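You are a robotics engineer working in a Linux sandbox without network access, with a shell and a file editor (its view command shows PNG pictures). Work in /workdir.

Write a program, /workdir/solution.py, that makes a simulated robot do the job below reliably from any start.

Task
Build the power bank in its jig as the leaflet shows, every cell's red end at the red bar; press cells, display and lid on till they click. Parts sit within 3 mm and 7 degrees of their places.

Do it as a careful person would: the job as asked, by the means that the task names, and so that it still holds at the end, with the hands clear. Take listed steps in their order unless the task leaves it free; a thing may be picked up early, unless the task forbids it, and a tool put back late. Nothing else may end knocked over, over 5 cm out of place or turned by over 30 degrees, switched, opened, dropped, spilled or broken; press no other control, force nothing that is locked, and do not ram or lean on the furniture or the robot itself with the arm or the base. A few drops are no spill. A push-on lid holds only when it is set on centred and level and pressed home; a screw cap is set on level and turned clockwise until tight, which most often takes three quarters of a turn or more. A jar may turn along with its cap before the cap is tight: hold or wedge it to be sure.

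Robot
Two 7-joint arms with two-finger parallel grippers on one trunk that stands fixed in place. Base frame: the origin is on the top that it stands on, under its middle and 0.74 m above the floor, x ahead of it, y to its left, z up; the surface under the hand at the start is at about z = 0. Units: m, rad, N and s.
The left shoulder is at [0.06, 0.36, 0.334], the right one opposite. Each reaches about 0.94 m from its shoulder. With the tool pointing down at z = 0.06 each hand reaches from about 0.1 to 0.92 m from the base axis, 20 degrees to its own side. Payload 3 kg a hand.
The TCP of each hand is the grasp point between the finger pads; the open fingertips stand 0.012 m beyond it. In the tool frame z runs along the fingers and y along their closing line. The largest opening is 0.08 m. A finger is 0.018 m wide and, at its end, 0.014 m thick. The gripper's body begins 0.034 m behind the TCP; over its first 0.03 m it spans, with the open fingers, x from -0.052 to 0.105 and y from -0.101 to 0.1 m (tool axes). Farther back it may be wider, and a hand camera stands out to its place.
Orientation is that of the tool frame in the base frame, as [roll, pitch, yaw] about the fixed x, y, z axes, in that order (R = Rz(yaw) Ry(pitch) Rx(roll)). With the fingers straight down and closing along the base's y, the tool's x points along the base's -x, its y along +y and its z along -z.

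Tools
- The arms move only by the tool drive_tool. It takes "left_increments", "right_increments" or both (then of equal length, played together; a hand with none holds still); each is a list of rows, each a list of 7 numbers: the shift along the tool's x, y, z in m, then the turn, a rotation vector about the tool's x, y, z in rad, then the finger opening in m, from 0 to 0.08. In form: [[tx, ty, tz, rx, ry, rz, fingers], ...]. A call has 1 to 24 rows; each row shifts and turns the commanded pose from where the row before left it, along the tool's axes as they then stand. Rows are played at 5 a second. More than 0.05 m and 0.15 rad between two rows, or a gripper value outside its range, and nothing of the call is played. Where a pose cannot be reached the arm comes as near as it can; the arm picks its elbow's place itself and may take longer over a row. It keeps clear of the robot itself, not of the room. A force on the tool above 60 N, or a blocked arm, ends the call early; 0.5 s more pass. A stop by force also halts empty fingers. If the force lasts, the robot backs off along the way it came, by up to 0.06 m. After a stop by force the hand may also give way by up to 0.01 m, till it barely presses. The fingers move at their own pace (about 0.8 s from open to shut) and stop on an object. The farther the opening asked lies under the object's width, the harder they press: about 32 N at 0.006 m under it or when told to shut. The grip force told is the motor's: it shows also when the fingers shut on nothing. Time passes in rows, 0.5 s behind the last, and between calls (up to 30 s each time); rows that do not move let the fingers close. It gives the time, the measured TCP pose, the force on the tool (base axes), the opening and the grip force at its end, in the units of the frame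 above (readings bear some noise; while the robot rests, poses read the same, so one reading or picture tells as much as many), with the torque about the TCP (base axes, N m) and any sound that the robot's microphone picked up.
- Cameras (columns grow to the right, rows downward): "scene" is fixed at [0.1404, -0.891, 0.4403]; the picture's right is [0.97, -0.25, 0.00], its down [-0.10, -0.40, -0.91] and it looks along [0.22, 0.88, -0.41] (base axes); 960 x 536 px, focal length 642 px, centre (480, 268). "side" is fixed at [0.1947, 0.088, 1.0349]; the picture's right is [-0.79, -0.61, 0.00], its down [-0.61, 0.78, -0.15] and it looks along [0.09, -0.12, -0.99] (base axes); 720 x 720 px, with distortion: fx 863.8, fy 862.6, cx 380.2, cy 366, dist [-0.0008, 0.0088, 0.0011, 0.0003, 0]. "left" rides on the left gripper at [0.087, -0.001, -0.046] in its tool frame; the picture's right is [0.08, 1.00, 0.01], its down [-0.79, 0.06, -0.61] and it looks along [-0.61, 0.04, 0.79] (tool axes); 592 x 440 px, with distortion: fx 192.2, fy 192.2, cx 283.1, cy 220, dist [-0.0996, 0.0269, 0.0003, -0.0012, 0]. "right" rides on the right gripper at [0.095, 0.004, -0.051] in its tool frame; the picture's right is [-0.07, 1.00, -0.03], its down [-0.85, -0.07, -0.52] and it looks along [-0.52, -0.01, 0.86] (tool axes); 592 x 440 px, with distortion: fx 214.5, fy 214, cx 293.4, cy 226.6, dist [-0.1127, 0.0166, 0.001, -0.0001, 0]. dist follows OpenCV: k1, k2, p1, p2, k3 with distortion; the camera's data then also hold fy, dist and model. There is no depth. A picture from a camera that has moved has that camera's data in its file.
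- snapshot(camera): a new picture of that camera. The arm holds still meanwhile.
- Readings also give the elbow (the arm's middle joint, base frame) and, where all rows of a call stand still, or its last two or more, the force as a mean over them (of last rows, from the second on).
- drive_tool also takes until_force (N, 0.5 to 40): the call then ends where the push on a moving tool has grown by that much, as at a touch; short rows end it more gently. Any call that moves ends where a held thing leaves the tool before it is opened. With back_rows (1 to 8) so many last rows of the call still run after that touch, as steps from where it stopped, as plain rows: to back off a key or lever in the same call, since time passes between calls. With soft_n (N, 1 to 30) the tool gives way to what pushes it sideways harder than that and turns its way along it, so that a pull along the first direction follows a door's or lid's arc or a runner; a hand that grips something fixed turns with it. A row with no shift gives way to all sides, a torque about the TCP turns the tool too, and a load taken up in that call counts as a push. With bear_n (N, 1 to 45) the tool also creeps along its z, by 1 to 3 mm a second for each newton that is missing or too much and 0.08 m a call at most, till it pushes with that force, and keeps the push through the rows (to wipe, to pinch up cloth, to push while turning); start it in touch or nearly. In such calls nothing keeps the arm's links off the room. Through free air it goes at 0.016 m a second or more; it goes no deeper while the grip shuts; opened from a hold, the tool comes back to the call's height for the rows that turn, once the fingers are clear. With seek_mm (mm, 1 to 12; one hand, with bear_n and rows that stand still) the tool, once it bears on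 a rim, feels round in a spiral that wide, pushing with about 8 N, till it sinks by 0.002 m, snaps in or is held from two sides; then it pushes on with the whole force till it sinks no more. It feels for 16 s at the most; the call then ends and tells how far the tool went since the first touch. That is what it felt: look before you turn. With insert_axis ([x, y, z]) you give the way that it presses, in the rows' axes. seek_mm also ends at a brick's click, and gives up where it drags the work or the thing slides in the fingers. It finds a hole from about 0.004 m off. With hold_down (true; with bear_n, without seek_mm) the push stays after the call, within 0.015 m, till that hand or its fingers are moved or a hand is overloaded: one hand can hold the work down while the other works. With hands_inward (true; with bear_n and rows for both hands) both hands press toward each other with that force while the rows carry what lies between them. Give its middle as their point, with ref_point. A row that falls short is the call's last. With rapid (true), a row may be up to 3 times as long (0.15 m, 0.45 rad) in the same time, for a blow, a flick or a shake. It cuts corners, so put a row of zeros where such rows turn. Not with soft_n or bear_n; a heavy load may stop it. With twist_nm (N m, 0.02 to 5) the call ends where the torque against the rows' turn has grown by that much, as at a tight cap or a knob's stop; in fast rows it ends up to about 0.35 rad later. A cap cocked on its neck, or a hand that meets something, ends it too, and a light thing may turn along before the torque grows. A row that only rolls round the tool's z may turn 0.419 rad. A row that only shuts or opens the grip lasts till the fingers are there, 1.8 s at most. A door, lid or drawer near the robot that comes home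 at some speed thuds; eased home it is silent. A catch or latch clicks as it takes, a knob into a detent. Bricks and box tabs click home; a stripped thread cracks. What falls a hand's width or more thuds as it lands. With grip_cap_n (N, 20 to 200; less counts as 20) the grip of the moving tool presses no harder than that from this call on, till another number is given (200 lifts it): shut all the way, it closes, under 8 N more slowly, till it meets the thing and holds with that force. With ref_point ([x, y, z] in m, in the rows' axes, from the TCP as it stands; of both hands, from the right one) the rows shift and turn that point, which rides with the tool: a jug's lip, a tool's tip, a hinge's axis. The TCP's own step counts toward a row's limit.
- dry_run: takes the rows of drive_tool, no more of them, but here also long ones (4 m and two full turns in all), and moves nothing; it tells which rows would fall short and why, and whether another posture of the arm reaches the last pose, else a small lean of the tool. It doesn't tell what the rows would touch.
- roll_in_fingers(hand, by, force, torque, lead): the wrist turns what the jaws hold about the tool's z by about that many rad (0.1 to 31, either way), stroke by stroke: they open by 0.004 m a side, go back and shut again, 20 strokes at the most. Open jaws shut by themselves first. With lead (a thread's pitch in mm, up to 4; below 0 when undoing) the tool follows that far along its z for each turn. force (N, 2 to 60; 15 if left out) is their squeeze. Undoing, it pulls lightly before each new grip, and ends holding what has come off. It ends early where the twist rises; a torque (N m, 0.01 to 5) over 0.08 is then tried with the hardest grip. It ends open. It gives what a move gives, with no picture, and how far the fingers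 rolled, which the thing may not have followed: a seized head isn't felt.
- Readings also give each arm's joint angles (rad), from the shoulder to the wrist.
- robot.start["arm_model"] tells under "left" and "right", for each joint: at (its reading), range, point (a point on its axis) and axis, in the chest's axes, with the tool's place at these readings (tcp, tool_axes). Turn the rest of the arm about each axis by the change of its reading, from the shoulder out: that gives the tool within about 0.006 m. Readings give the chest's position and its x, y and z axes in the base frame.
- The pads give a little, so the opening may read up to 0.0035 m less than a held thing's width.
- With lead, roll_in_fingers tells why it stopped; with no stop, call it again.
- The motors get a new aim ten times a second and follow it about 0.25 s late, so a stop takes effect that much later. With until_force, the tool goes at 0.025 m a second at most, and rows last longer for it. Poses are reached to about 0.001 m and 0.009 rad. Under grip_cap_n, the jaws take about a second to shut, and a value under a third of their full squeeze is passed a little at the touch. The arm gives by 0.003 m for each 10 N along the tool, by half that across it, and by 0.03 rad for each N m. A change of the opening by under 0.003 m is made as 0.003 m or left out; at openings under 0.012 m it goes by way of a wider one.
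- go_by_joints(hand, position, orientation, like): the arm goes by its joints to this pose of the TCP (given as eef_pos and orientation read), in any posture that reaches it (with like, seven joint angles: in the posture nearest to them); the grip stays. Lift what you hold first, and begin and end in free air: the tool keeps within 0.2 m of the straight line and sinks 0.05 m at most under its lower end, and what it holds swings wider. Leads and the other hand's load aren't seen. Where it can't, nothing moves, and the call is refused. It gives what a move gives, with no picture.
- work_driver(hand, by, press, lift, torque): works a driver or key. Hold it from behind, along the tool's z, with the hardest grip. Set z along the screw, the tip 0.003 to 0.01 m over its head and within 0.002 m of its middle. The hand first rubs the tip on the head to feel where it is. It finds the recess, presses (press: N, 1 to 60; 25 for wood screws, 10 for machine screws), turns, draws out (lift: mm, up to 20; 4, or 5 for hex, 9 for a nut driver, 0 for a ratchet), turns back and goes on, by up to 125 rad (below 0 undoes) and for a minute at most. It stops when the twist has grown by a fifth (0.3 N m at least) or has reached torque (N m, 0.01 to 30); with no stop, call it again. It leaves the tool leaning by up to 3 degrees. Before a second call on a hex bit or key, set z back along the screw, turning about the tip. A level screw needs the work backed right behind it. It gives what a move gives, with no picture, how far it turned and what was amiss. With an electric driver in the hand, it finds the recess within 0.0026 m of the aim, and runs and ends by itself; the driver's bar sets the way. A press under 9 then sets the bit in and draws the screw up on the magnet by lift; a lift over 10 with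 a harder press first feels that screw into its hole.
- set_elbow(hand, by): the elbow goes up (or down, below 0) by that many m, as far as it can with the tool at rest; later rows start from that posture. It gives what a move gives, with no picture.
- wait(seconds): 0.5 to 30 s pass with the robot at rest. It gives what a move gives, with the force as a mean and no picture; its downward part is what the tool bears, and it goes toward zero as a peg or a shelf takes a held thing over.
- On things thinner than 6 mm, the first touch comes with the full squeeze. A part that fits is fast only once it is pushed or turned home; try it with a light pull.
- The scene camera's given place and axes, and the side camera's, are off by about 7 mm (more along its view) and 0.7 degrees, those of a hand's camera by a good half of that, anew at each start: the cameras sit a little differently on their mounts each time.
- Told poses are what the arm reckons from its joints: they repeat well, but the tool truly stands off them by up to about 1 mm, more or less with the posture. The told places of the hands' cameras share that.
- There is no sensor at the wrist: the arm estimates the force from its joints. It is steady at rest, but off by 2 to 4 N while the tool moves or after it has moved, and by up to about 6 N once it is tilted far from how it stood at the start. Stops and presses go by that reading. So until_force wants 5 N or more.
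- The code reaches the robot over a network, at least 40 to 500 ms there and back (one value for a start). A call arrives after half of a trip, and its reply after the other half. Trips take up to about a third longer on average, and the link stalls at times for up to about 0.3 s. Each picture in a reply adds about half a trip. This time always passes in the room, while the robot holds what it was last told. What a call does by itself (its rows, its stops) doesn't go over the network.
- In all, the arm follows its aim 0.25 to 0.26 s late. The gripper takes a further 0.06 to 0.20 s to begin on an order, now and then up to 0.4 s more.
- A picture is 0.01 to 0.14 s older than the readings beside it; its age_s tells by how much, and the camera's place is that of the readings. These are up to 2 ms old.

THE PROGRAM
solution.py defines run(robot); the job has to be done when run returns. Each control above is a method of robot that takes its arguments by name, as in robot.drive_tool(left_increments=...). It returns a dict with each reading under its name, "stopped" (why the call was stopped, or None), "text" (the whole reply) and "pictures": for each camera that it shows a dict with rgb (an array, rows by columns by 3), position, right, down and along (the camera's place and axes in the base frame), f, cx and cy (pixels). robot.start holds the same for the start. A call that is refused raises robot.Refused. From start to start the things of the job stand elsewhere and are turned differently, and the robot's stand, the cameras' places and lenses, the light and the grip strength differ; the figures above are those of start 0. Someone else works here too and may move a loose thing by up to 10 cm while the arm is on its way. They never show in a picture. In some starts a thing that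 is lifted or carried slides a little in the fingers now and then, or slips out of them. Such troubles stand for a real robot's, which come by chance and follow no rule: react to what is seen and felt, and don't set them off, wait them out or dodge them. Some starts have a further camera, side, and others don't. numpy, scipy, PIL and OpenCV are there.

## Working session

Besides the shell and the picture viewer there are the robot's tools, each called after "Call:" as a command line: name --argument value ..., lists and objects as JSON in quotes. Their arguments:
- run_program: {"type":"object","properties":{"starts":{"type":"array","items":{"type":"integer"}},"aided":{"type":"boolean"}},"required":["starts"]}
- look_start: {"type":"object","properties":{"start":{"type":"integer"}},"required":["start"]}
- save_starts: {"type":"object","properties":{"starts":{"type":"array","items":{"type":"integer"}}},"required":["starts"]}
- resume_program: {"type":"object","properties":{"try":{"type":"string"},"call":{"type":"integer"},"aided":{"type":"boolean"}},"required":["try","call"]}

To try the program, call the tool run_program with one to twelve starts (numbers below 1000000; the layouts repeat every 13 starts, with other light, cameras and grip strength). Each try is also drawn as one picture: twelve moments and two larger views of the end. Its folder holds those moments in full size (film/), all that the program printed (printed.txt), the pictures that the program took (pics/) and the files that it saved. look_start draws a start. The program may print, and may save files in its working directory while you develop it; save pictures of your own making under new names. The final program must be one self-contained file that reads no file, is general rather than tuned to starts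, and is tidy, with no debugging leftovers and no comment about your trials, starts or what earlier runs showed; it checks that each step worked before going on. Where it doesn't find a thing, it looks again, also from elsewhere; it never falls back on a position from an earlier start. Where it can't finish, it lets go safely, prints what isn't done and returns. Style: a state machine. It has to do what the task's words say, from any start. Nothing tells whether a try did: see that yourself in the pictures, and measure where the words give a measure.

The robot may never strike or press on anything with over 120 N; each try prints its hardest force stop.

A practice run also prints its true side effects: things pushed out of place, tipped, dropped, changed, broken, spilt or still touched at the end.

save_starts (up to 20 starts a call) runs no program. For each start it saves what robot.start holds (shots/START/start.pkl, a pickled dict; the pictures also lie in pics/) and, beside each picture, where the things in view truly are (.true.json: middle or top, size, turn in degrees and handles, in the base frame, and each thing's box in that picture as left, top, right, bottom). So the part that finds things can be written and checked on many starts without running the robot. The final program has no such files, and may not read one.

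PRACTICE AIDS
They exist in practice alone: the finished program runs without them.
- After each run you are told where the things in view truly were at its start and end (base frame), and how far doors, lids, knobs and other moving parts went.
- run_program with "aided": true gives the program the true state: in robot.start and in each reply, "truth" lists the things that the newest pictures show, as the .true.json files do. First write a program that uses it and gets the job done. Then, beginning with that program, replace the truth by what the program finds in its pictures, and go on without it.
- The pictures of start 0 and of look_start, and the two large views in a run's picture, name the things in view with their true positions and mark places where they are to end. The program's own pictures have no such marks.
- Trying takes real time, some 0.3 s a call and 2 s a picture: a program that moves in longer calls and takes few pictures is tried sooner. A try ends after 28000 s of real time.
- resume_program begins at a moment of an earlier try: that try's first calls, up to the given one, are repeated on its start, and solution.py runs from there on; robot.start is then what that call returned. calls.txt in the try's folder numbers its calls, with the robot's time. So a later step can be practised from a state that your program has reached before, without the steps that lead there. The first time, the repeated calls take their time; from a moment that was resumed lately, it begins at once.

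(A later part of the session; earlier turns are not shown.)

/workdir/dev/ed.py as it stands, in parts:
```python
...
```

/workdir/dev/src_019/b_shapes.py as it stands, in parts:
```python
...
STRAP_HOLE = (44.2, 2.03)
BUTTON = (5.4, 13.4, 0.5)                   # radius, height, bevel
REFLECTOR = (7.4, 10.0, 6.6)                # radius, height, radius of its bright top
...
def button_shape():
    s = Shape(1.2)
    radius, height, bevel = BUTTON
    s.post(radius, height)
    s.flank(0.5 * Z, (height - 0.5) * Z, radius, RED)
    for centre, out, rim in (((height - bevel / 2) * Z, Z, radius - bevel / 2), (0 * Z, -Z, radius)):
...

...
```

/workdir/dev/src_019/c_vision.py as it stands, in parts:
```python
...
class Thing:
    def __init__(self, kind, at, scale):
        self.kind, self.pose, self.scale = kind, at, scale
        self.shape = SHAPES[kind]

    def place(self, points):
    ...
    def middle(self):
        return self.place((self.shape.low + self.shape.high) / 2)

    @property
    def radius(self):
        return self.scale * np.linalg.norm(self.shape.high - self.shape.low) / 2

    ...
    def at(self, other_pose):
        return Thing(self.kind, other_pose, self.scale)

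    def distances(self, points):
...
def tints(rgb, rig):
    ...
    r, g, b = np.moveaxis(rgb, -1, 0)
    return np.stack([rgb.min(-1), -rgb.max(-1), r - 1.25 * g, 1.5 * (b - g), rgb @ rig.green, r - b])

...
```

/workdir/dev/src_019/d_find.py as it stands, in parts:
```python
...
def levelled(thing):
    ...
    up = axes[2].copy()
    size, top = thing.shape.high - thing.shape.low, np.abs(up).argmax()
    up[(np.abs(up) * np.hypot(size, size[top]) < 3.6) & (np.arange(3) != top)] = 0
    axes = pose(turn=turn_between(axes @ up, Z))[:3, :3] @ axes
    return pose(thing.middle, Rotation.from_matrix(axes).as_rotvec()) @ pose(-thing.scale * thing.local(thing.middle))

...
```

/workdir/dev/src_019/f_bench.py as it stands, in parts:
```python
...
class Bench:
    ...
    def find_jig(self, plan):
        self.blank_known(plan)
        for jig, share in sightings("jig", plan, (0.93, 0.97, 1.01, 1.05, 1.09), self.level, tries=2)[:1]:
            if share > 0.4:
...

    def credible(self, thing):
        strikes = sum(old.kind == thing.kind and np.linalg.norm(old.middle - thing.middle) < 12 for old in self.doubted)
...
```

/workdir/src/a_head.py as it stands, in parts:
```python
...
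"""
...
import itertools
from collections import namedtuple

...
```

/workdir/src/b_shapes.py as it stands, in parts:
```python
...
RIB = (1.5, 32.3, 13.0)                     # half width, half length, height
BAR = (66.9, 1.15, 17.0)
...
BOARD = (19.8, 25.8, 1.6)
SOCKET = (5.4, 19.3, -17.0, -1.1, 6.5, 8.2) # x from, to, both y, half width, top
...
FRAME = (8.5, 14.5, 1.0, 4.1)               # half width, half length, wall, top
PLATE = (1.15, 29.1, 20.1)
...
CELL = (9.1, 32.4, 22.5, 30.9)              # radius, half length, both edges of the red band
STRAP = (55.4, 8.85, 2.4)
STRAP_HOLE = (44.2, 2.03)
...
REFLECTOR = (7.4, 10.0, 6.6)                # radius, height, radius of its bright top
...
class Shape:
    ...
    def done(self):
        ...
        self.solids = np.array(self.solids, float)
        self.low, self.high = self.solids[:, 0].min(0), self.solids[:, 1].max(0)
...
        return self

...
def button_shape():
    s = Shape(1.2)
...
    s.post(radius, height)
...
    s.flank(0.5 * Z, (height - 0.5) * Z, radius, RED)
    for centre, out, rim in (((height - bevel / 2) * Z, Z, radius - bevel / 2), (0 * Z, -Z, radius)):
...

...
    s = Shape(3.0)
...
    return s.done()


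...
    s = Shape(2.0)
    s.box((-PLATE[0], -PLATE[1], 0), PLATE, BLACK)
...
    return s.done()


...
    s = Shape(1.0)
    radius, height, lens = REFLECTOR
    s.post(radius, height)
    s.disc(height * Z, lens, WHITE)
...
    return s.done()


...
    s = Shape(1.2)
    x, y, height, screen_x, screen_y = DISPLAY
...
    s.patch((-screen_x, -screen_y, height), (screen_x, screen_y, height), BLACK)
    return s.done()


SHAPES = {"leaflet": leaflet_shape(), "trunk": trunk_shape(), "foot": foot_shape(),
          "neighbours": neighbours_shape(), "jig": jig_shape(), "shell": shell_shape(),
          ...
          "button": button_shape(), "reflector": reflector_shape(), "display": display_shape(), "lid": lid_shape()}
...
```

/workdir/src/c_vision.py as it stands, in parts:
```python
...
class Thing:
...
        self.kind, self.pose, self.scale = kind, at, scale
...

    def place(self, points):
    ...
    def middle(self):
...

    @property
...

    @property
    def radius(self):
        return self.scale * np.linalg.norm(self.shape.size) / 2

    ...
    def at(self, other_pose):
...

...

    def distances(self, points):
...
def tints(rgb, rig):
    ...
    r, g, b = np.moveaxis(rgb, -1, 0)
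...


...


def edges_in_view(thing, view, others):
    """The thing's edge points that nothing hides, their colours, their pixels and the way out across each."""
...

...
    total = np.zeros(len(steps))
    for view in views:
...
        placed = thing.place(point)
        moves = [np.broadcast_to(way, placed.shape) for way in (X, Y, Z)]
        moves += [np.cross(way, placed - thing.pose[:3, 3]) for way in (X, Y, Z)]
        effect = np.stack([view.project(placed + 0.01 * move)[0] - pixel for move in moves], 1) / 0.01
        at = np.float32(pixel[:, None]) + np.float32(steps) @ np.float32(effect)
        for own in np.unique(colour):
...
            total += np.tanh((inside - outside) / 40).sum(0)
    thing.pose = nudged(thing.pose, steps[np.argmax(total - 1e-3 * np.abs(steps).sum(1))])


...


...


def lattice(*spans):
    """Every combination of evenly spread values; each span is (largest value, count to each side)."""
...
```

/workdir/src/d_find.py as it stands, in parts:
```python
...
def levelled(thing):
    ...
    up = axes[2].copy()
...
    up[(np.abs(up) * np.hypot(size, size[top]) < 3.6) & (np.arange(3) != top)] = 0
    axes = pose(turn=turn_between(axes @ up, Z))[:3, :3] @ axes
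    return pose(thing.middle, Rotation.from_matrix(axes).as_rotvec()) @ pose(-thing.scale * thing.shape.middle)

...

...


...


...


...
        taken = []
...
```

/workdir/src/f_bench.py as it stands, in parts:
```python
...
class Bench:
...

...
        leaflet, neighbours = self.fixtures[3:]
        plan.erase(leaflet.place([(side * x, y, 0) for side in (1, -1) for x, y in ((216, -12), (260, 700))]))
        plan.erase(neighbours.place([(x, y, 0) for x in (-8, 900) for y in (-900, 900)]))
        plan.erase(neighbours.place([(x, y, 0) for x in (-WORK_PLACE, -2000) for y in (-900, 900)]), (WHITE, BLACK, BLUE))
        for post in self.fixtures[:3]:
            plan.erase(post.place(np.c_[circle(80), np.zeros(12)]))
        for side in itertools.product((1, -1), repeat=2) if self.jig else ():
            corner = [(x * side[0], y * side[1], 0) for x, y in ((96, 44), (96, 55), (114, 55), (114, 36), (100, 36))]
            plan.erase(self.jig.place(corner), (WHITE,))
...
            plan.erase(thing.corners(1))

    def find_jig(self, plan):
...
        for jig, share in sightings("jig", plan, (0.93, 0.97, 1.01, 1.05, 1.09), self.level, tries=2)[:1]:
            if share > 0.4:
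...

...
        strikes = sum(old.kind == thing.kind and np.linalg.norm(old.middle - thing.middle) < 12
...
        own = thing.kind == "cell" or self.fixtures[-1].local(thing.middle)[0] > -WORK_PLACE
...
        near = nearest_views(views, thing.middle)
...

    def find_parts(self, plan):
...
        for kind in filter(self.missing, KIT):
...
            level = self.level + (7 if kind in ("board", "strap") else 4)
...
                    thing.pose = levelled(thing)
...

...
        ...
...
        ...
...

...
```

View /workdir/v/a.png

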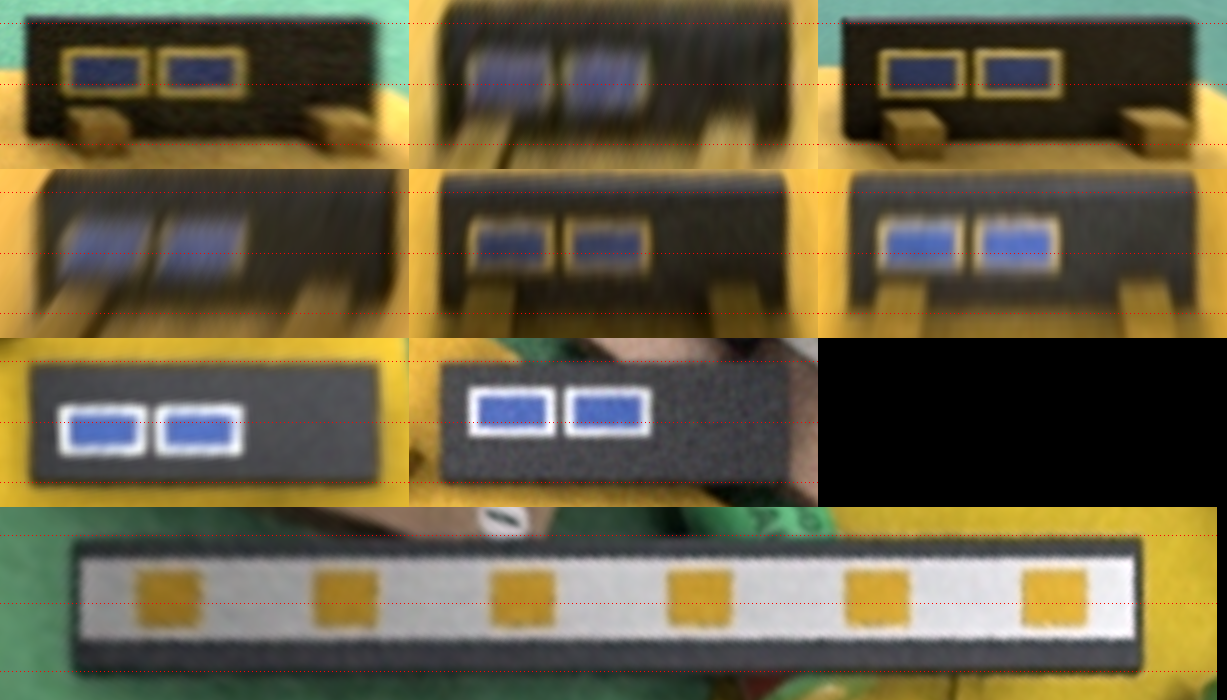

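```bash
cd /workdir && cat > /tmp/e1.py <<'E'
exec(open('/workdir/dev/ed.py').read())
sub(B,'BAR = (66.9, 1.15, 17.0)\n','BAR = (66.9, 1.15, 17.0)\nCONTACTS = (66.0, 4.1, 14.3)                # half length, z from, to\n')
sub(B,'PLATE = (1.15, 29.1, 20.1)\n','PLATE = (1.15, 29.1, 20.1)\nPORT = (7.2, 7.7, 15.7)                     # half width, z from, to\n')
sub(B,'BUTTON = (5.4, 13.4, 0.5)                   # radius, height, bevel','BUTTON = (5.4, 13.4, 0.5, 2.3)              # radius, height, bevel, radius of the socket')
sub(B,'    radius, height, bevel = BUTTON\n    s.post(radius, height)\n','    radius, height, bevel, socket = BUTTON\n    s.post(radius, height)\n    s.disc(0 * Z, socket, RED, -Z, hole=True)\n')
sub(B,'''SHAPES = {"leaflet"''','''def fallen_bar_shape(colour, back):
    s = Shape(3.0)
    s.box((-BAR[0], -BAR[1], 0), BAR, colour)
    s.patch((-CONTACTS[0], -back * BAR[1], CONTACTS[1]), (CONTACTS[0], -back * BAR[1], CONTACTS[2]), WHITE, -back * Y)
    return s.done()


def fallen_plate_shape():
    s = Shape(2.0)
    s.box((-PLATE[0], -PLATE[1], 0), PLATE, BLACK)
    for face, at in itertools.product((1, -1), SOCKET[2:4]):
        s.patch((face * PLATE[0], at - PORT[0], PORT[1]), (face * PLATE[0], at + PORT[0], PORT[2]), WHITE, face * X)
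    return s.done()


def fallen_reflector_shape():
    """Its sides mirror what is round them, so it looks slimmer than it is."""
    s = Shape(1.0)
    radius, height, lens = REFLECTOR
    s.post(radius, height)
    s.disc(height * Z, lens, WHITE)
    s.flank(Z, (height - 1) * Z, 0.85 * radius, WHITE)
    s.girdle(0 * Z, radius, -Z, WHITE)
    s.girdle(height * Z, radius, Z, WHITE, rim=True)
    return s.done()


def fallen_display_shape():
    s = Shape(1.2)
    x, y, height, screen_x, screen_y = DISPLAY
    s.box((-x, -y, 0), (x, y, height), WHITE)
    s.patch((-screen_x, -screen_y, height), (screen_x, screen_y, height), BLACK)
    return s.done()


SHAPES = {"leaflet"''')
open('/workdir/'+B,'a').write('''# The parts that can fall over, with the edges that show from any side.
FALLEN_SHAPES = {"red bar": fallen_bar_shape(RED, 1), "black bar": fallen_bar_shape(BLACK, -1),
                 "port plate": fallen_plate_shape(), "button": button_shape(),
                 "reflector": fallen_reflector_shape(), "display": fallen_display_shape()}
''')
sub(C,'''    def __init__(self, kind, at, scale):
        self.kind, self.pose, self.scale = kind, at, scale
        self.shape = SHAPES[kind]
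''','''    def __init__(self, kind, at, scale, shape=None):
        self.kind, self.pose, self.scale = kind, at, scale
        self.shape = shape or SHAPES[kind]
''')
sub(C,'''        return self.place((self.shape.low + self.shape.high) / 2)
''','''        return self.place(self.shape.middle)

    @property
    def upright(self):
        return self.pose[2, 2] > 0.85
''')
sub(C,'np.linalg.norm(self.shape.high - self.shape.low) / 2','np.linalg.norm(self.shape.size) / 2')
sub(B,'self.solids[:, 1].max(0)\n','self.solids[:, 1].max(0)\n        self.middle, self.size = (self.low + self.high) / 2, self.high - self.low\n')
sub(C,'''        return Thing(self.kind, other_pose, self.scale)
''','''        return Thing(self.kind, other_pose, self.scale, self.shape)

    def turned(self, turn):
        """The thing turned about its middle, in its own axes."""
        middle = self.scale * self.shape.middle
        return self.at(self.pose @ pose(middle, turn) @ pose(-middle))
''')
sub(C,'''    return np.stack([rgb.min(-1), -rgb.max(-1), r - 1.25 * g, 1.5 * (b - g), rgb @ rig.green, r - b])''',
'''    darkest, lightest = np.minimum(np.minimum(r, g), b), np.maximum(np.maximum(r, g), b)
    return np.stack([darkest, -lightest, r - 1.25 * g, 1.5 * (b - g), rgb @ rig.green, r - b])''')
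between(C,'def slide(','def lattice','''def slide(thing, views, steps, others=(), blur=0):
    """Nudges the thing by that one of the steps at which its edges show best. Coarse steps want blurred pictures."""
    total = np.zeros(len(steps))
    for view in views:
        found = edges_in_view(thing, view, others)
        point, colour, pixel, across = (column[::1 + len(column) // 70 if blur else 1] for column in found)
        placed = thing.place(point)
        moves = [np.broadcast_to(way, placed.shape) for way in (X, Y, Z)]
        moves += [np.cross(way, placed - thing.pose[:3, 3]) for way in (X, Y, Z)]
        effect = np.stack([view.project(placed + 0.01 * move)[0] - pixel for move in moves], 1) / 0.01
        at = np.float32(pixel[:, None]) + np.float32(steps) @ np.float32(effect)
        for own in np.unique(colour):
            inside, outside = (cv2.remap(tinted(view, own, blur), at[colour == own] + np.float32(side * across[colour == own, None]),
                                         None, cv2.INTER_LINEAR, borderMode=cv2.BORDER_REPLICATE) for side in (-1, 1 + 1.5 * blur))
            total += np.tanh((inside - outside) / 40).sum(0)
    thing.pose = nudged(thing.pose, steps[np.argmax(total - 1e-3 * np.abs(steps).sum(1))])


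def shake(thing, views, others=()):
    """Brings a thing from a rough guess, which may be tilted wrongly too, near to its edges."""
    dice, size = np.random.default_rng(0), thing.shape.size
    levers = np.maximum(np.sqrt(size @ size - size ** 2) / 2, 18)
    for spread, blur in ((7, 2), (5, 2), (3.5, 2), (2.5, 1), (1.5, 1), (1, 1)):
        jolts = spread * dice.normal(size=(1200, 6)) * np.linspace(0, 1.2, 1200)[:, None] ** 0.3
        turn = jolts[:, 3:] / levers @ thing.pose[:3, :3].T
        shift = jolts[:, :3] * (0.6, 0.6, 1) + np.cross(turn, thing.pose[:3, 3] - thing.middle)
        slide(thing, views, np.c_[shift, turn], others, blur)


def slide_lengthwise(thing, views, others=()):
    """Long edges and the shell's bays fit at many places along a thing; it lies where the fewest of them overhang."""
    size = thing.shape.size
    if size.max() > 55:
        steps = np.outer(sorted(range(-10, 11), key=abs), size == size.max()) * thing.scale * PITCH / 8
        shares = [agreement(thing.at(thing.pose @ pose(step)), views, others)[0] - 0.01 * step.any() for step in steps]
        thing.pose = thing.pose @ pose(steps[np.argmax(shares)])


''')
sub(C,'def edges_in_view','''@functools.lru_cache(48)
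def tinted(view, colour, blur):
    image = tints(view.rgb, view.rig)[colour].copy()
    return cv2.GaussianBlur(image, (0, 0), blur) if blur else image


def edges_in_view''')
sub(A,'import itertools\n','import functools\nimport itertools\n')
sub(D,'    size, top = thing.shape.high - thing.shape.low, np.abs(up).argmax()','    size, top = thing.shape.size, np.abs(up).argmax()')
sub(D,'pose(-thing.scale * thing.local(thing.middle))','pose(-thing.scale * thing.shape.middle)')
open('/workdir/'+D,'a').write('''

# Quarter turns from upright to the other ways in which a part can lie, as far as their outlines differ.
FALLS = {"red bar": (X, -X), "black bar": (X, -X), "port plate": (Y,), "display": (2 * X, X, Y),
         "reflector": (X,), "button": (X,)}


def pattern_of(thing):
    """What a thing that lies at the origin looks like in a plan, and the turns to try."""
    point, _, out, colour = thing.shape.seen_from(thing.local(1e4 * Z))
    point, out = thing.place(point)[:, :2], unit(out @ thing.pose[:2, :3].T)
    return ([(own, sign * np.mean(colour == own), (point + by * out)[colour == own][::1 + len(point) // 35])
             for own in np.unique(colour) for sign, by in ((1, -1.3), (-1, 2.5))], turns(360, min(280 / thing.radius, 20)))


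def right_way_round(thing, views, others=()):
    """Of the thing and its half turns, which have the same outline, the one that explains the most edges."""
    ways = [thing] + [thing.turned(np.pi * axis) for axis in ((X, Y, Z) if thing.kind in FALLS else (Z,))]
    for way in ways:
        fit(way, views, stiffness((2, 2, 2), (0.1, 0.1, 0.1)), others=others, reaches=(2, 1.5, 1.5))
    shares, counts = np.transpose([agreement(way, views, others) for way in ways])
    merits = (shares - 0.35) * counts / (counts.max() + 1) + [0.5 * likeness(way, views, others) for way in ways]
    return ways[np.argmax(merits + 0.02 * (np.arange(len(ways)) == 0))]


def strays(last, plans, others=(), tries=6):
    """Where and how a lost part may lie now, on whatever face, by plans at several heights."""
    for fall in (0 * X, *FALLS.get(last.kind, ())):
        rest = pose(turn=fall * np.pi / 2) @ pose(-last.scale * last.shape.middle)
        model = Thing(last.kind, rest, last.scale, FALLEN_SHAPES.get(last.kind))
        pattern, yaws = pattern_of(model) if fall.any() else PATTERNS[last.kind]
        matches = [match for plan in plans for match in itertools.islice(plan.matches(pattern, last.scale, yaws, 0.2), tries)]
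        taken = []
        for at, yaw, _ in sorted(matches, key=lambda match: -match[2]):
            views = nearest_views(plans[0].views, at, 5)
            if len(views) > 1 and len(taken) < tries and all(np.linalg.norm(at - old) > 16 for old in taken):
                taken.append(at)
                thing = model.at(pose(at - model.corners()[:, 2].max() / 2 * Z, yaw * Z) @ rest)
                shake(thing, views, others)
                fit(thing, views, stiffness((4, 4, 4), (0.2, 0.2, 0.2)), others=others, reaches=(3, 2, 1.5))
                if agreement(thing, views, others)[0] > 0.25:
                    slide_lengthwise(thing, views, others)
                    if "bar" in last.kind and thing.pose[:3, 0] @ last.pose[:3, 0] < 0:
                        thing = thing.turned(np.pi * (Y if fall.any() else Z))
                    yield right_way_round(thing, views, others)
''')
between(F,'    def blank_known','    def find_jig','''    def blank_known(self, plan, things):
        leaflet, neighbours = self.fixtures[3:]
        plan.erase(leaflet.place([(side * x, y, 0) for side in (1, -1) for x, y in ((216, -12), (260, 700))]))
        plan.erase(neighbours.place([(x, y, 0) for x in (-8, 900) for y in (-900, 900)]))
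        plan.erase(neighbours.place([(x, y, 0) for x in (-WORK_PLACE, -2000) for y in (-900, 900)]), (WHITE, BLACK, BLUE))
        for post in self.fixtures[:3]:
            plan.erase(post.place(np.c_[circle(80), np.zeros(12)]))
        for side in itertools.product((1, -1), repeat=2) if self.jig else ():
            corner = [(x * side[0], y * side[1], 0) for x, y in ((96, 44), (96, 55), (114, 55), (114, 36), (100, 36))]
            plan.erase(self.jig.place(corner), (WHITE,))
        for thing in things:
            plan.erase(thing.corners(1))

''')
sub(F,'''        self.blank_known(plan)
        for jig''','''        self.blank_known(plan, ())
        for jig''')
between(F,'    def credible','    def in_the_way','''    def credit(self, thing, views):
        """How well the pictures bear out a newly found thing; 0 if it can't be there or too little of it shows."""
        strikes = sum(old.kind == thing.kind and np.linalg.norm(old.middle - thing.middle) < 12
                      and old.upright == thing.upright for old in self.doubted)
        own = thing.kind == "cell" or self.fixtures[-1].local(thing.middle)[0] > -WORK_PLACE
        points = thing.place(skin(thing.shape.solids, 4))
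        gaps = np.min([other.distances(points) for other in self.parts], axis=0)
        foot = points[:, 2].min() - self.level
        rests = -4 < foot and (foot < 17 or gaps.min() < 4) and np.mean(gaps < -0.5) < 0.15
        near = nearest_views(views, thing.middle)
        share, count = agreement(thing, near, self.parts)
        return share * (own and rests and strikes < 2 and count > 0.6 * agreement(thing, near)[1])

    def find_parts(self, plan):
        """Adds those of the missing parts that the plan's pictures show upright and clear of the others."""
        for kind in filter(self.missing, KIT):
            self.blank_known(plan, self.built + self.loose)
            level = self.level + (7 if kind in ("board", "strap") else 4)
            for thing, share in sightings(kind, plan, (self.scale,), level, self.parts, self.missing(kind) + 8):
                if self.missing(kind) and share > 0.25:
                    near = nearest_views(plan.views, thing.middle)
                    slide_lengthwise(thing, near, self.parts)
                    fit(thing, near, stiffness((3, 3, 3), (0.1, 0.1, 0.1)), others=self.parts, reaches=(2, 1.5))
                    thing.pose = levelled(thing)
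                    self.loose += [thing] * int(self.credit(thing, plan.views) > SURE)

    def find_stray(self, last, views):
        """Adds a lost part if the pictures show it, in any attitude and on top of other things too."""
        plans, rated = [Plan(views, self.level + height) for height in (5, 15, 25, 35)], []
        for plan in plans:
            self.blank_known(plan, [thing for thing in self.parts if thing.kind == last.kind])
        for thing in strays(last, plans, self.parts):
            thing.pose = levelled(thing)
            regular = Thing(thing.kind, thing.pose, thing.scale)
            credits = [self.credit(model, views) for model in (thing, regular)[:1 + int(thing.upright)]]
            rated.append((np.mean(credits), regular if thing.upright else thing))
        credit, thing = max(rated, key=lambda entry: entry[0], default=(0, None))
        self.loose += [thing] * int(credit > SURE)

''')
E
python /tmp/e1.py && cd dev && cat > t30.py <<'E'
# offline test of find_stray on every near search of a run: python t30.py 'glob' kinds-regex
exec(open('lab.py').read())
import re
cv2.setNumThreads(1)
_credit=Bench.credit; LOG=[]
def credit(b,t,v):
    c=_credit(b,t,v); LOG.append((c,t,agreement(t,nearest_views(v,t.middle),b.parts)[0])); return c
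Bench.credit=credit
def cases(pat):
  for d in sorted(glob.glob('/workdir/runs/'+pat)):
    r=d.split('/')[-1]; V,_=runviews(r); ns=list(V.S); st=sorted(int(f.split('state')[-1][:-4]) for f in glob.glob(d+'/state*')); seen=[]
    for i,n in enumerate(ns[:-3]):
        if V.S[n]['state']=='search' and V.S[ns[i-1]]['state']!='search' and V.S[n]['part']:
            last=Thing(*V.S[n]['part'][:3])
            if not re.search(sys.argv[2],last.kind) or (len(sys.argv)>3 and n!=int(sys.argv[3])): continue
            b,arms=state_bench(r,max(s for s in st if s<n))
            if not b.missing(last.kind): continue
            T=[x for m in ns[i:i+4] for x in V.S[m]['truth'] or [] if KIND.get(x['name'])==last.kind and all(t.kind!=last.kind or np.linalg.norm(t.middle-1000*np.array(x['centre']))>8 for t in b.parts)]
            if T and any(np.allclose(T[-1]['centre'],c,atol=.003) for c in seen): continue
            if T: seen.append(T[-1]['centre'])
            yield r,n,b,arms,last,[V[m] for m in ns[i:i+4]],T[-1] if T else None
if __name__=='__main__':
  for r,n,b,arms,last,vs,x in cases(sys.argv[1]):
    LOG.clear(); t0=time.time(); k=len(b.loose); b.find_stray(last,vs); t=b.loose[k] if len(b.loose)>k else None
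    c=1000*np.array(x['centre']) if x else np.full(3,9e3)
    tilt=t and np.degrees(np.arccos(t.pose[2,2].clip(-1,1))); ok=t and np.linalg.norm(t.middle-c)<3.5 and (last.kind=='cell' or abs(tilt-x['tilt'])<14)
    near=max([(round(a,2),round(s,2)) for a,u,s in LOG if np.linalg.norm(u.middle-c)<5],default=0); far=max([a for a,u,s in LOG if np.linalg.norm(u.middle-c)>12],default=0)
    print('ok ' if ok else 'BAD' if t else '---',r[-2:],n,last.kind,c.astype(int),x and x['tilt'],'->',t and (t.middle-c).round(1),t and round(tilt),'near',*np.atleast_1d(near),f'far {far:.2f} {time.time()-t0:.0f}s',flush=True)
    if t: pickle.dump((t.kind,t.pose,t.scale),open(f'/workdir/runs/{r}/stray{n}.pkl','wb'))
    if len(sys.argv)>3:
        L=sorted(LOG,key=lambda e:-e[2])[:3]
        for a,u,s in sorted(LOG,key=lambda e:-e[2])[:8]: print('   ',round(a,2),round(s,2),show(u.pose))
        sheet([overlay(u,v,b.parts[:-1] if t else b.parts,n=300,pad=12) for a,u,s in L for v in vs]+[crop(v,c,1.5*last.radius+8,300) for v in vs],4)
E
export OMP_NUM_THREADS=1 OPENBLAS_NUM_THREADS=1; (timeout 560 python t30.py '019_*' 'bar|plate|strap' > /tmp/a.txt 2>&1 & timeout 560 python t30.py '019_*' 'cell|button|refl|disp|board|lid' > /tmp/b.txt 2>&1; wait); cat /tmp/a.txt /tmp/b.txt | sed 's/  */ /g'
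```

```text
BAD 39 373 port plate [ 306 -161 18] 25 -> [213.6 154.8 -16.7] 90 near 0.4 0.4 far 0.49 8s
ok 40 830 port plate [ 275 -302 3] 85 -> [-0.2 0.2 0.4] 90 near 0.81 0.81 far 0.52 11s
ok 40 1627 strap [ 307 -279 17] 17 -> [-0.1 0.7 0.2] 17 near 0.58 0.58 far 0.00 3s
ok 41 628 strap [317 -39 27] 2 -> [ 0.4 -0.3 -0.5] 2 near 0.87 0.87 far 0.00 3s
BAD 43 200 black bar [413 185 3] 21 -> [ 122.4 -206.9 -10. ] 70 near 0.3 0.3 far 0.62 11s
ok 43 621 strap [299 -6 23] 13 -> [-0.2 -0.5 0.6] 20 near 0.83 0.83 far 0.00 4s
ok 44 757 black bar [258 44 19] 1 -> [-0.1 0.5 0.1] 0 near 0.8 0.8 far 0.71 19s
ok 45 293 port plate [ 270 -154 0] 79 -> [0.3 0.8 0.1] 90 near 0.7 0.7 far 0.41 9s
BAD 46 201 black bar [380 98 9] 87 -> [68.9 16.6 -6.9] 162 near 0 far 0.65 15s
ok 46 400 port plate [ 259 -209 -3] 90 -> [-0.1 -0.2 0.1] 90 near 0.99 0.99 far 0.51 9s
ok 46 782 strap [319 -63 19] 3 -> [-0.7 -0.2 0.7] 4 near 0.81 0.81 far 0.00 3s
ok 47 276 port plate [ 257 -225 11] 0 -> [0. 0.3 0.3] 0 near 0.88 0.88 far 0.48 8s
ok 47 671 strap [ 317 -142 29] 0 -> [0.2 0.1 0.6] 0 near 0.84 0.84 far 0.00 4s
BAD 48 228 black bar [295 88 20] 90 -> [13.1 -7.6 0.9] 90 near 0 far 0.58 16s
ok 48 2049 strap [ 302 -137 9] 1 -> [-0.4 0.2 -0.8] 0 near 0.82 0.82 far 0.00 4s
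--- 49 210 black bar [336 196 5] 19 -> None None near 0.08 0.08 far 0.42 15s
ok 50 225 black bar [300 81 17] 91 -> [-0.5 0.1 -0.2] 90 near 0.86 0.86 far 0.58 14s
ok 50 956 strap [293 -3 23] 12 -> [-0.2 0.3 0.3] 12 near 0.46 0.46 far 0.00 2s
ok 51 309 port plate [ 277 -271 12] 0 -> [ 0. 0.1 -0.6] 0 near 0.9 0.9 far 0.00 6s
--- 51 742 strap [ 316 -188 21] 23 -> None None near 0.2 0.2 far 0.00 5s
ok 39 293 board [ 329 -176 13] 27 -> [ 0. -0.2 -0.2] 27 near 0.74 0.74 far 0.00 3s
ok 39 747 cell [316 277 9] 81 -> [ 0.5 -0.6 -0.8] 0 near 0.87 0.87 far 0.36 6s
ok 39 858 display [ 350 -365 7] 171 -> [ 0.3 0.8 -0.6] 180 near 0.89 0.89 far 0.79 8s
ok 39 902 reflector [ 247 -213 9] 0 -> [-0.7 2.1 0.5] 13 near 0.89 0.89 far 0.25 4s
BAD 39 940 reflector [ 271 -256 11] 89 -> [267.5 47.8 -2.8] 38 near 0.6 0.6 far 0.94 4s
ok 39 1007 button [ 286 -395 7] 0 -> [ 0.2 0.5 -1.7] 0 near 0.84 0.84 far 0.00 3s
ok 39 1044 button [ 288 -218 11] 0 -> [-0.5 -0.1 -1.2] 0 near 0.88 0.88 far 0.00 3s
ok 39 1098 button [ 287 -131 27] 83 -> [-0.3 0.8 0.2] 90 near 0.77 0.77 far 0.00 4s
ok 40 1689 display [ 275 -238 23] 37 -> [-0.1 -0.1 0.4] 37 near 0.91 0.91 far 0.58 13s
ok 40 1772 button [ 304 -587 0] 90 -> [0.5 0.5 0.5] 90 near 0.86 0.86 far 0.31 2s
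ok 40 1823 button [ 289 -488 0] 90 -> [-0.5 0.5 0.9] 90 near 0.85 0.85 far 0.45 3s
ok 41 305 cell [409 220 9] 162 -> [0.4 0.3 0.5] 0 near 0.91 0.91 far 0.62 3s
ok 41 663 display [ 551 -238 2] 0 -> [0.3 0.1 0.2] 0 near 0.98 0.98 far 0.36 8s
BAD 41 696 display [397 59 2] 0 -> [-0.1 0.1 3.4] 157 near 0.88 0.88 far 0.58 8s
BAD 41 1058 reflector [ 410 -296 2] 0 -> [125.7 214.8 1.8] 114 near 0.95 0.95 far 0.89 4s
ok 41 1120 button [214 -49 3] 0 -> [-0.4 0.6 -0.1] 0 near 0.7 0.7 far 0.00 4s
ok 41 1155 button [211 -69 3] 180 -> [-0.1 0.3 0.6] 180 near 0.88 0.88 far 0.61 3s
ok 43 245 board [ 369 -146 7] 0 -> [ 0.2 -0.3 -0.4] 0 near 0.93 0.93 far 0.00 3s
ok 43 665 display [ 143 -160 -5] 0 -> [ 0.1 -0.3 0.7] 0 near 0.99 0.99 far 0.37 10s
BAD 43 929 reflector [ 260 -158 0] 0 -> [124.2 239.2 -4.4] 32 near 0.39 0.39 far 0.46 4s
ok 43 1007 button [237 56 -4] 90 -> [-0.3 0.7 -0.3] 90 near 0.76 0.76 far 0.45 4s
ok 43 1049 lid [ 390 -336 8] 2 -> [-0.3 0.3 -0.5] 0 near 0.73 0.73 far 0.34 3s
ok 44 799 board [ 341 -109 0] 7 -> [ 0.4 0.6 -0. ] 7 near 0.83 0.83 far 0.00 3s
--- 44 871 board [298 -50 5] 0 -> None None near 0.0 0.99 far 0.00 2s
ok 45 372 cell [309 47 17] 27 -> [ 0.1 1. -0.3] 10 near 0.7 0.7 far 0.00 3s
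BAD 45 748 cell [310 47 10] 28 -> [116.7 296.2 -10.1] 0 near 0.0 0.75 far 0.75 5s
BAD 45 1241 cell [299 6 18] 88 -> [ 4.5 47.6 1. ] 0 near 0.53 0.53 far 0.59 3s
--- 46 266 cell [355 110 4] 29 -> None None near 0 far 0.26 3s
ok 46 840 display [ 274 -496 -3] 0 -> [0. 0. 0.5] 0 near 0.75 0.75 far 0.62 8s
BAD 46 902 display [ 445 -123 -3] 180 -> [-50.4 195.5 4.5] 90 near 0 far 0.65 11s
BAD 46 1033 reflector [311 -74 25] 3 -> [ 72.7 174.2 -18.9] 78 near 0.55 0.55 far 0.82 4s
ok 46 1149 button [208 -96 -3] 90 -> [0.3 0.1 0.5] 90 near 0.9 0.9 far 0.34 3s
ok 47 363 cell [378 85 10] 38 -> [ 0.3 -1.1 0.4] 0 near 0.83 0.83 far 0.00 3s
ok 47 509 cell [323 310 5] 27 -> [-0.1 -0.8 0.6] 0 near 0.87 0.87 far 0.00 2s
BAD 47 711 reflector [ 377 -266 5] 0 -> [162. 82.5 -3.3] 42 near 0.68 0.68 far 0.65 4s
BAD 47 750 reflector [ 327 -298 8] 90 -> [212.2 112.6 -6.5] 42 near 0 far 0.67 4s
ok 47 796 button [ 485 -196 2] 90 -> [-0.7 0.1 -0. ] 90 near 0.91 0.91 far 0.00 4s
ok 48 397 cell [342 268 11] 36 -> [-0.1 -0.3 0.6] 0 near 0.79 0.79 far 0.00 3s
ok 48 1460 cell [281 43 24] 18 -> [ 0.1 -0.3 -0.2] 15 near 0.77 0.77 far 0.75 4s
ok 48 2263 button [446 21 4] 0 -> [-0.8 0. -0.2] 0 near 0.57 0.57 far 0.00 3s
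ok 48 2293 button [497 50 4] 0 -> [ 0.7 -0. -1.6] 0 near 0.65 0.65 far 0.31 3s
ok 50 372 cell [317 129 3] 9 -> [ 0.1 0.6 -0.5] 0 near 0.73 0.73 far 0.00 3s
ok 50 996 display [ 326 -173 3] 0 -> [-0.2 -0.5 0.1] 0 near 0.99 0.99 far 0.61 9s
ok 50 1035 display [ 312 -102 7] 0 -> [ 0.2 0.6 -0.3] 0 near 0.98 0.98 far 0.60 9s
ok 50 1322 reflector [213 -34 -1] 0 -> [-0.4 -1.3 0.1] 13 near 0.83 0.83 far 0.59 4s
ok 50 1376 button [ 371 -300 1] 0 -> [-0.2 0.2 -0.8] 0 near 0.74 0.74 far 0.00 3s
ok 50 1412 button [ 388 -311 -1] 90 -> [-0.4 0.4 -0. ] 90 near 0.9 0.9 far 0.35 2s
ok 50 1585 lid [292 6 33] 4 -> [-0.7 0. -0.6] 3 near 0.89 0.89 far 0.00 4s
ok 51 240 board [ 387 -257 14] 0 -> [ 0.6 0.4 -0.7] 0 near 0.93 0.93 far 0.00 2s
ok 51 393 cell [294 49 7] 45 -> [ 0.7 -0.2 -0.3] 0 near 0.84 0.84 far 0.35 2s
ok 51 463 cell [285 233 11] 4 -> [ 0.1 -0. -0. ] 0 near 0.9 0.9 far 0.00 4s
ok 51 545 cell [107 107 7] 27 -> [ 0.3 -0.3 -0.5] 0 near 0.87 0.87 far 0.00 3s
BAD 51 862 reflector [ 353 -440 3] 0 -> [ 1.1 0.4 -0.7] 14 near 0.74 0.74 far 0.40 3s
ok 51 898 reflector [ 346 -360 7] 0 -> [ 0.2 0.4 -1. ] 0 near 0.57 0.57 far 0.00 3s
```

```bash
cd /workdir/dev
cat > t31.py <<'E'
exec(open('lab.py').read())
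ims=[];lab=[]
for k,n,c in [(39,373,(306,-161,18)),(43,200,(413,185,3)),(46,201,(380,98,9)),(49,210,(336,196,5)),(39,940,(271,-256,11)),(41,1058,(410,-296,2)),(43,929,(260,-158,0)),(46,902,(445,-123,-3)),(46,1033,(311,-74,25)),(51,742,(316,-188,21)),(41,696,(397,59,2)),(46,266,(355,110,4))]:
    V=runviews(f'019_start{k}')[0]; vs=[V[m] for m in [m for m in V.S if m>=n][:4]]; f=f'/workdir/runs/019_start{k}/stray{n}.pkl'
    ims.append(crop(nearest_views(vs,np.array(c))[0],c,vs[0].part.radius*1.2+12,200)); lab.append(f'{k} {n}')
    if os.path.exists(f):
        kind,P,s=pickle.load(open(f,'rb')); t=Thing(kind,P,s,FALLEN_SHAPES.get(kind)); ims.append(overlay(t,nearest_views(vs,t.middle)[0],n=200,pad=18))
    else: ims.append(0*ims[-1])
    lab.append('')
sheet(ims,6,labels=lab)
E
python t31.py
```

```text
(no output)
```

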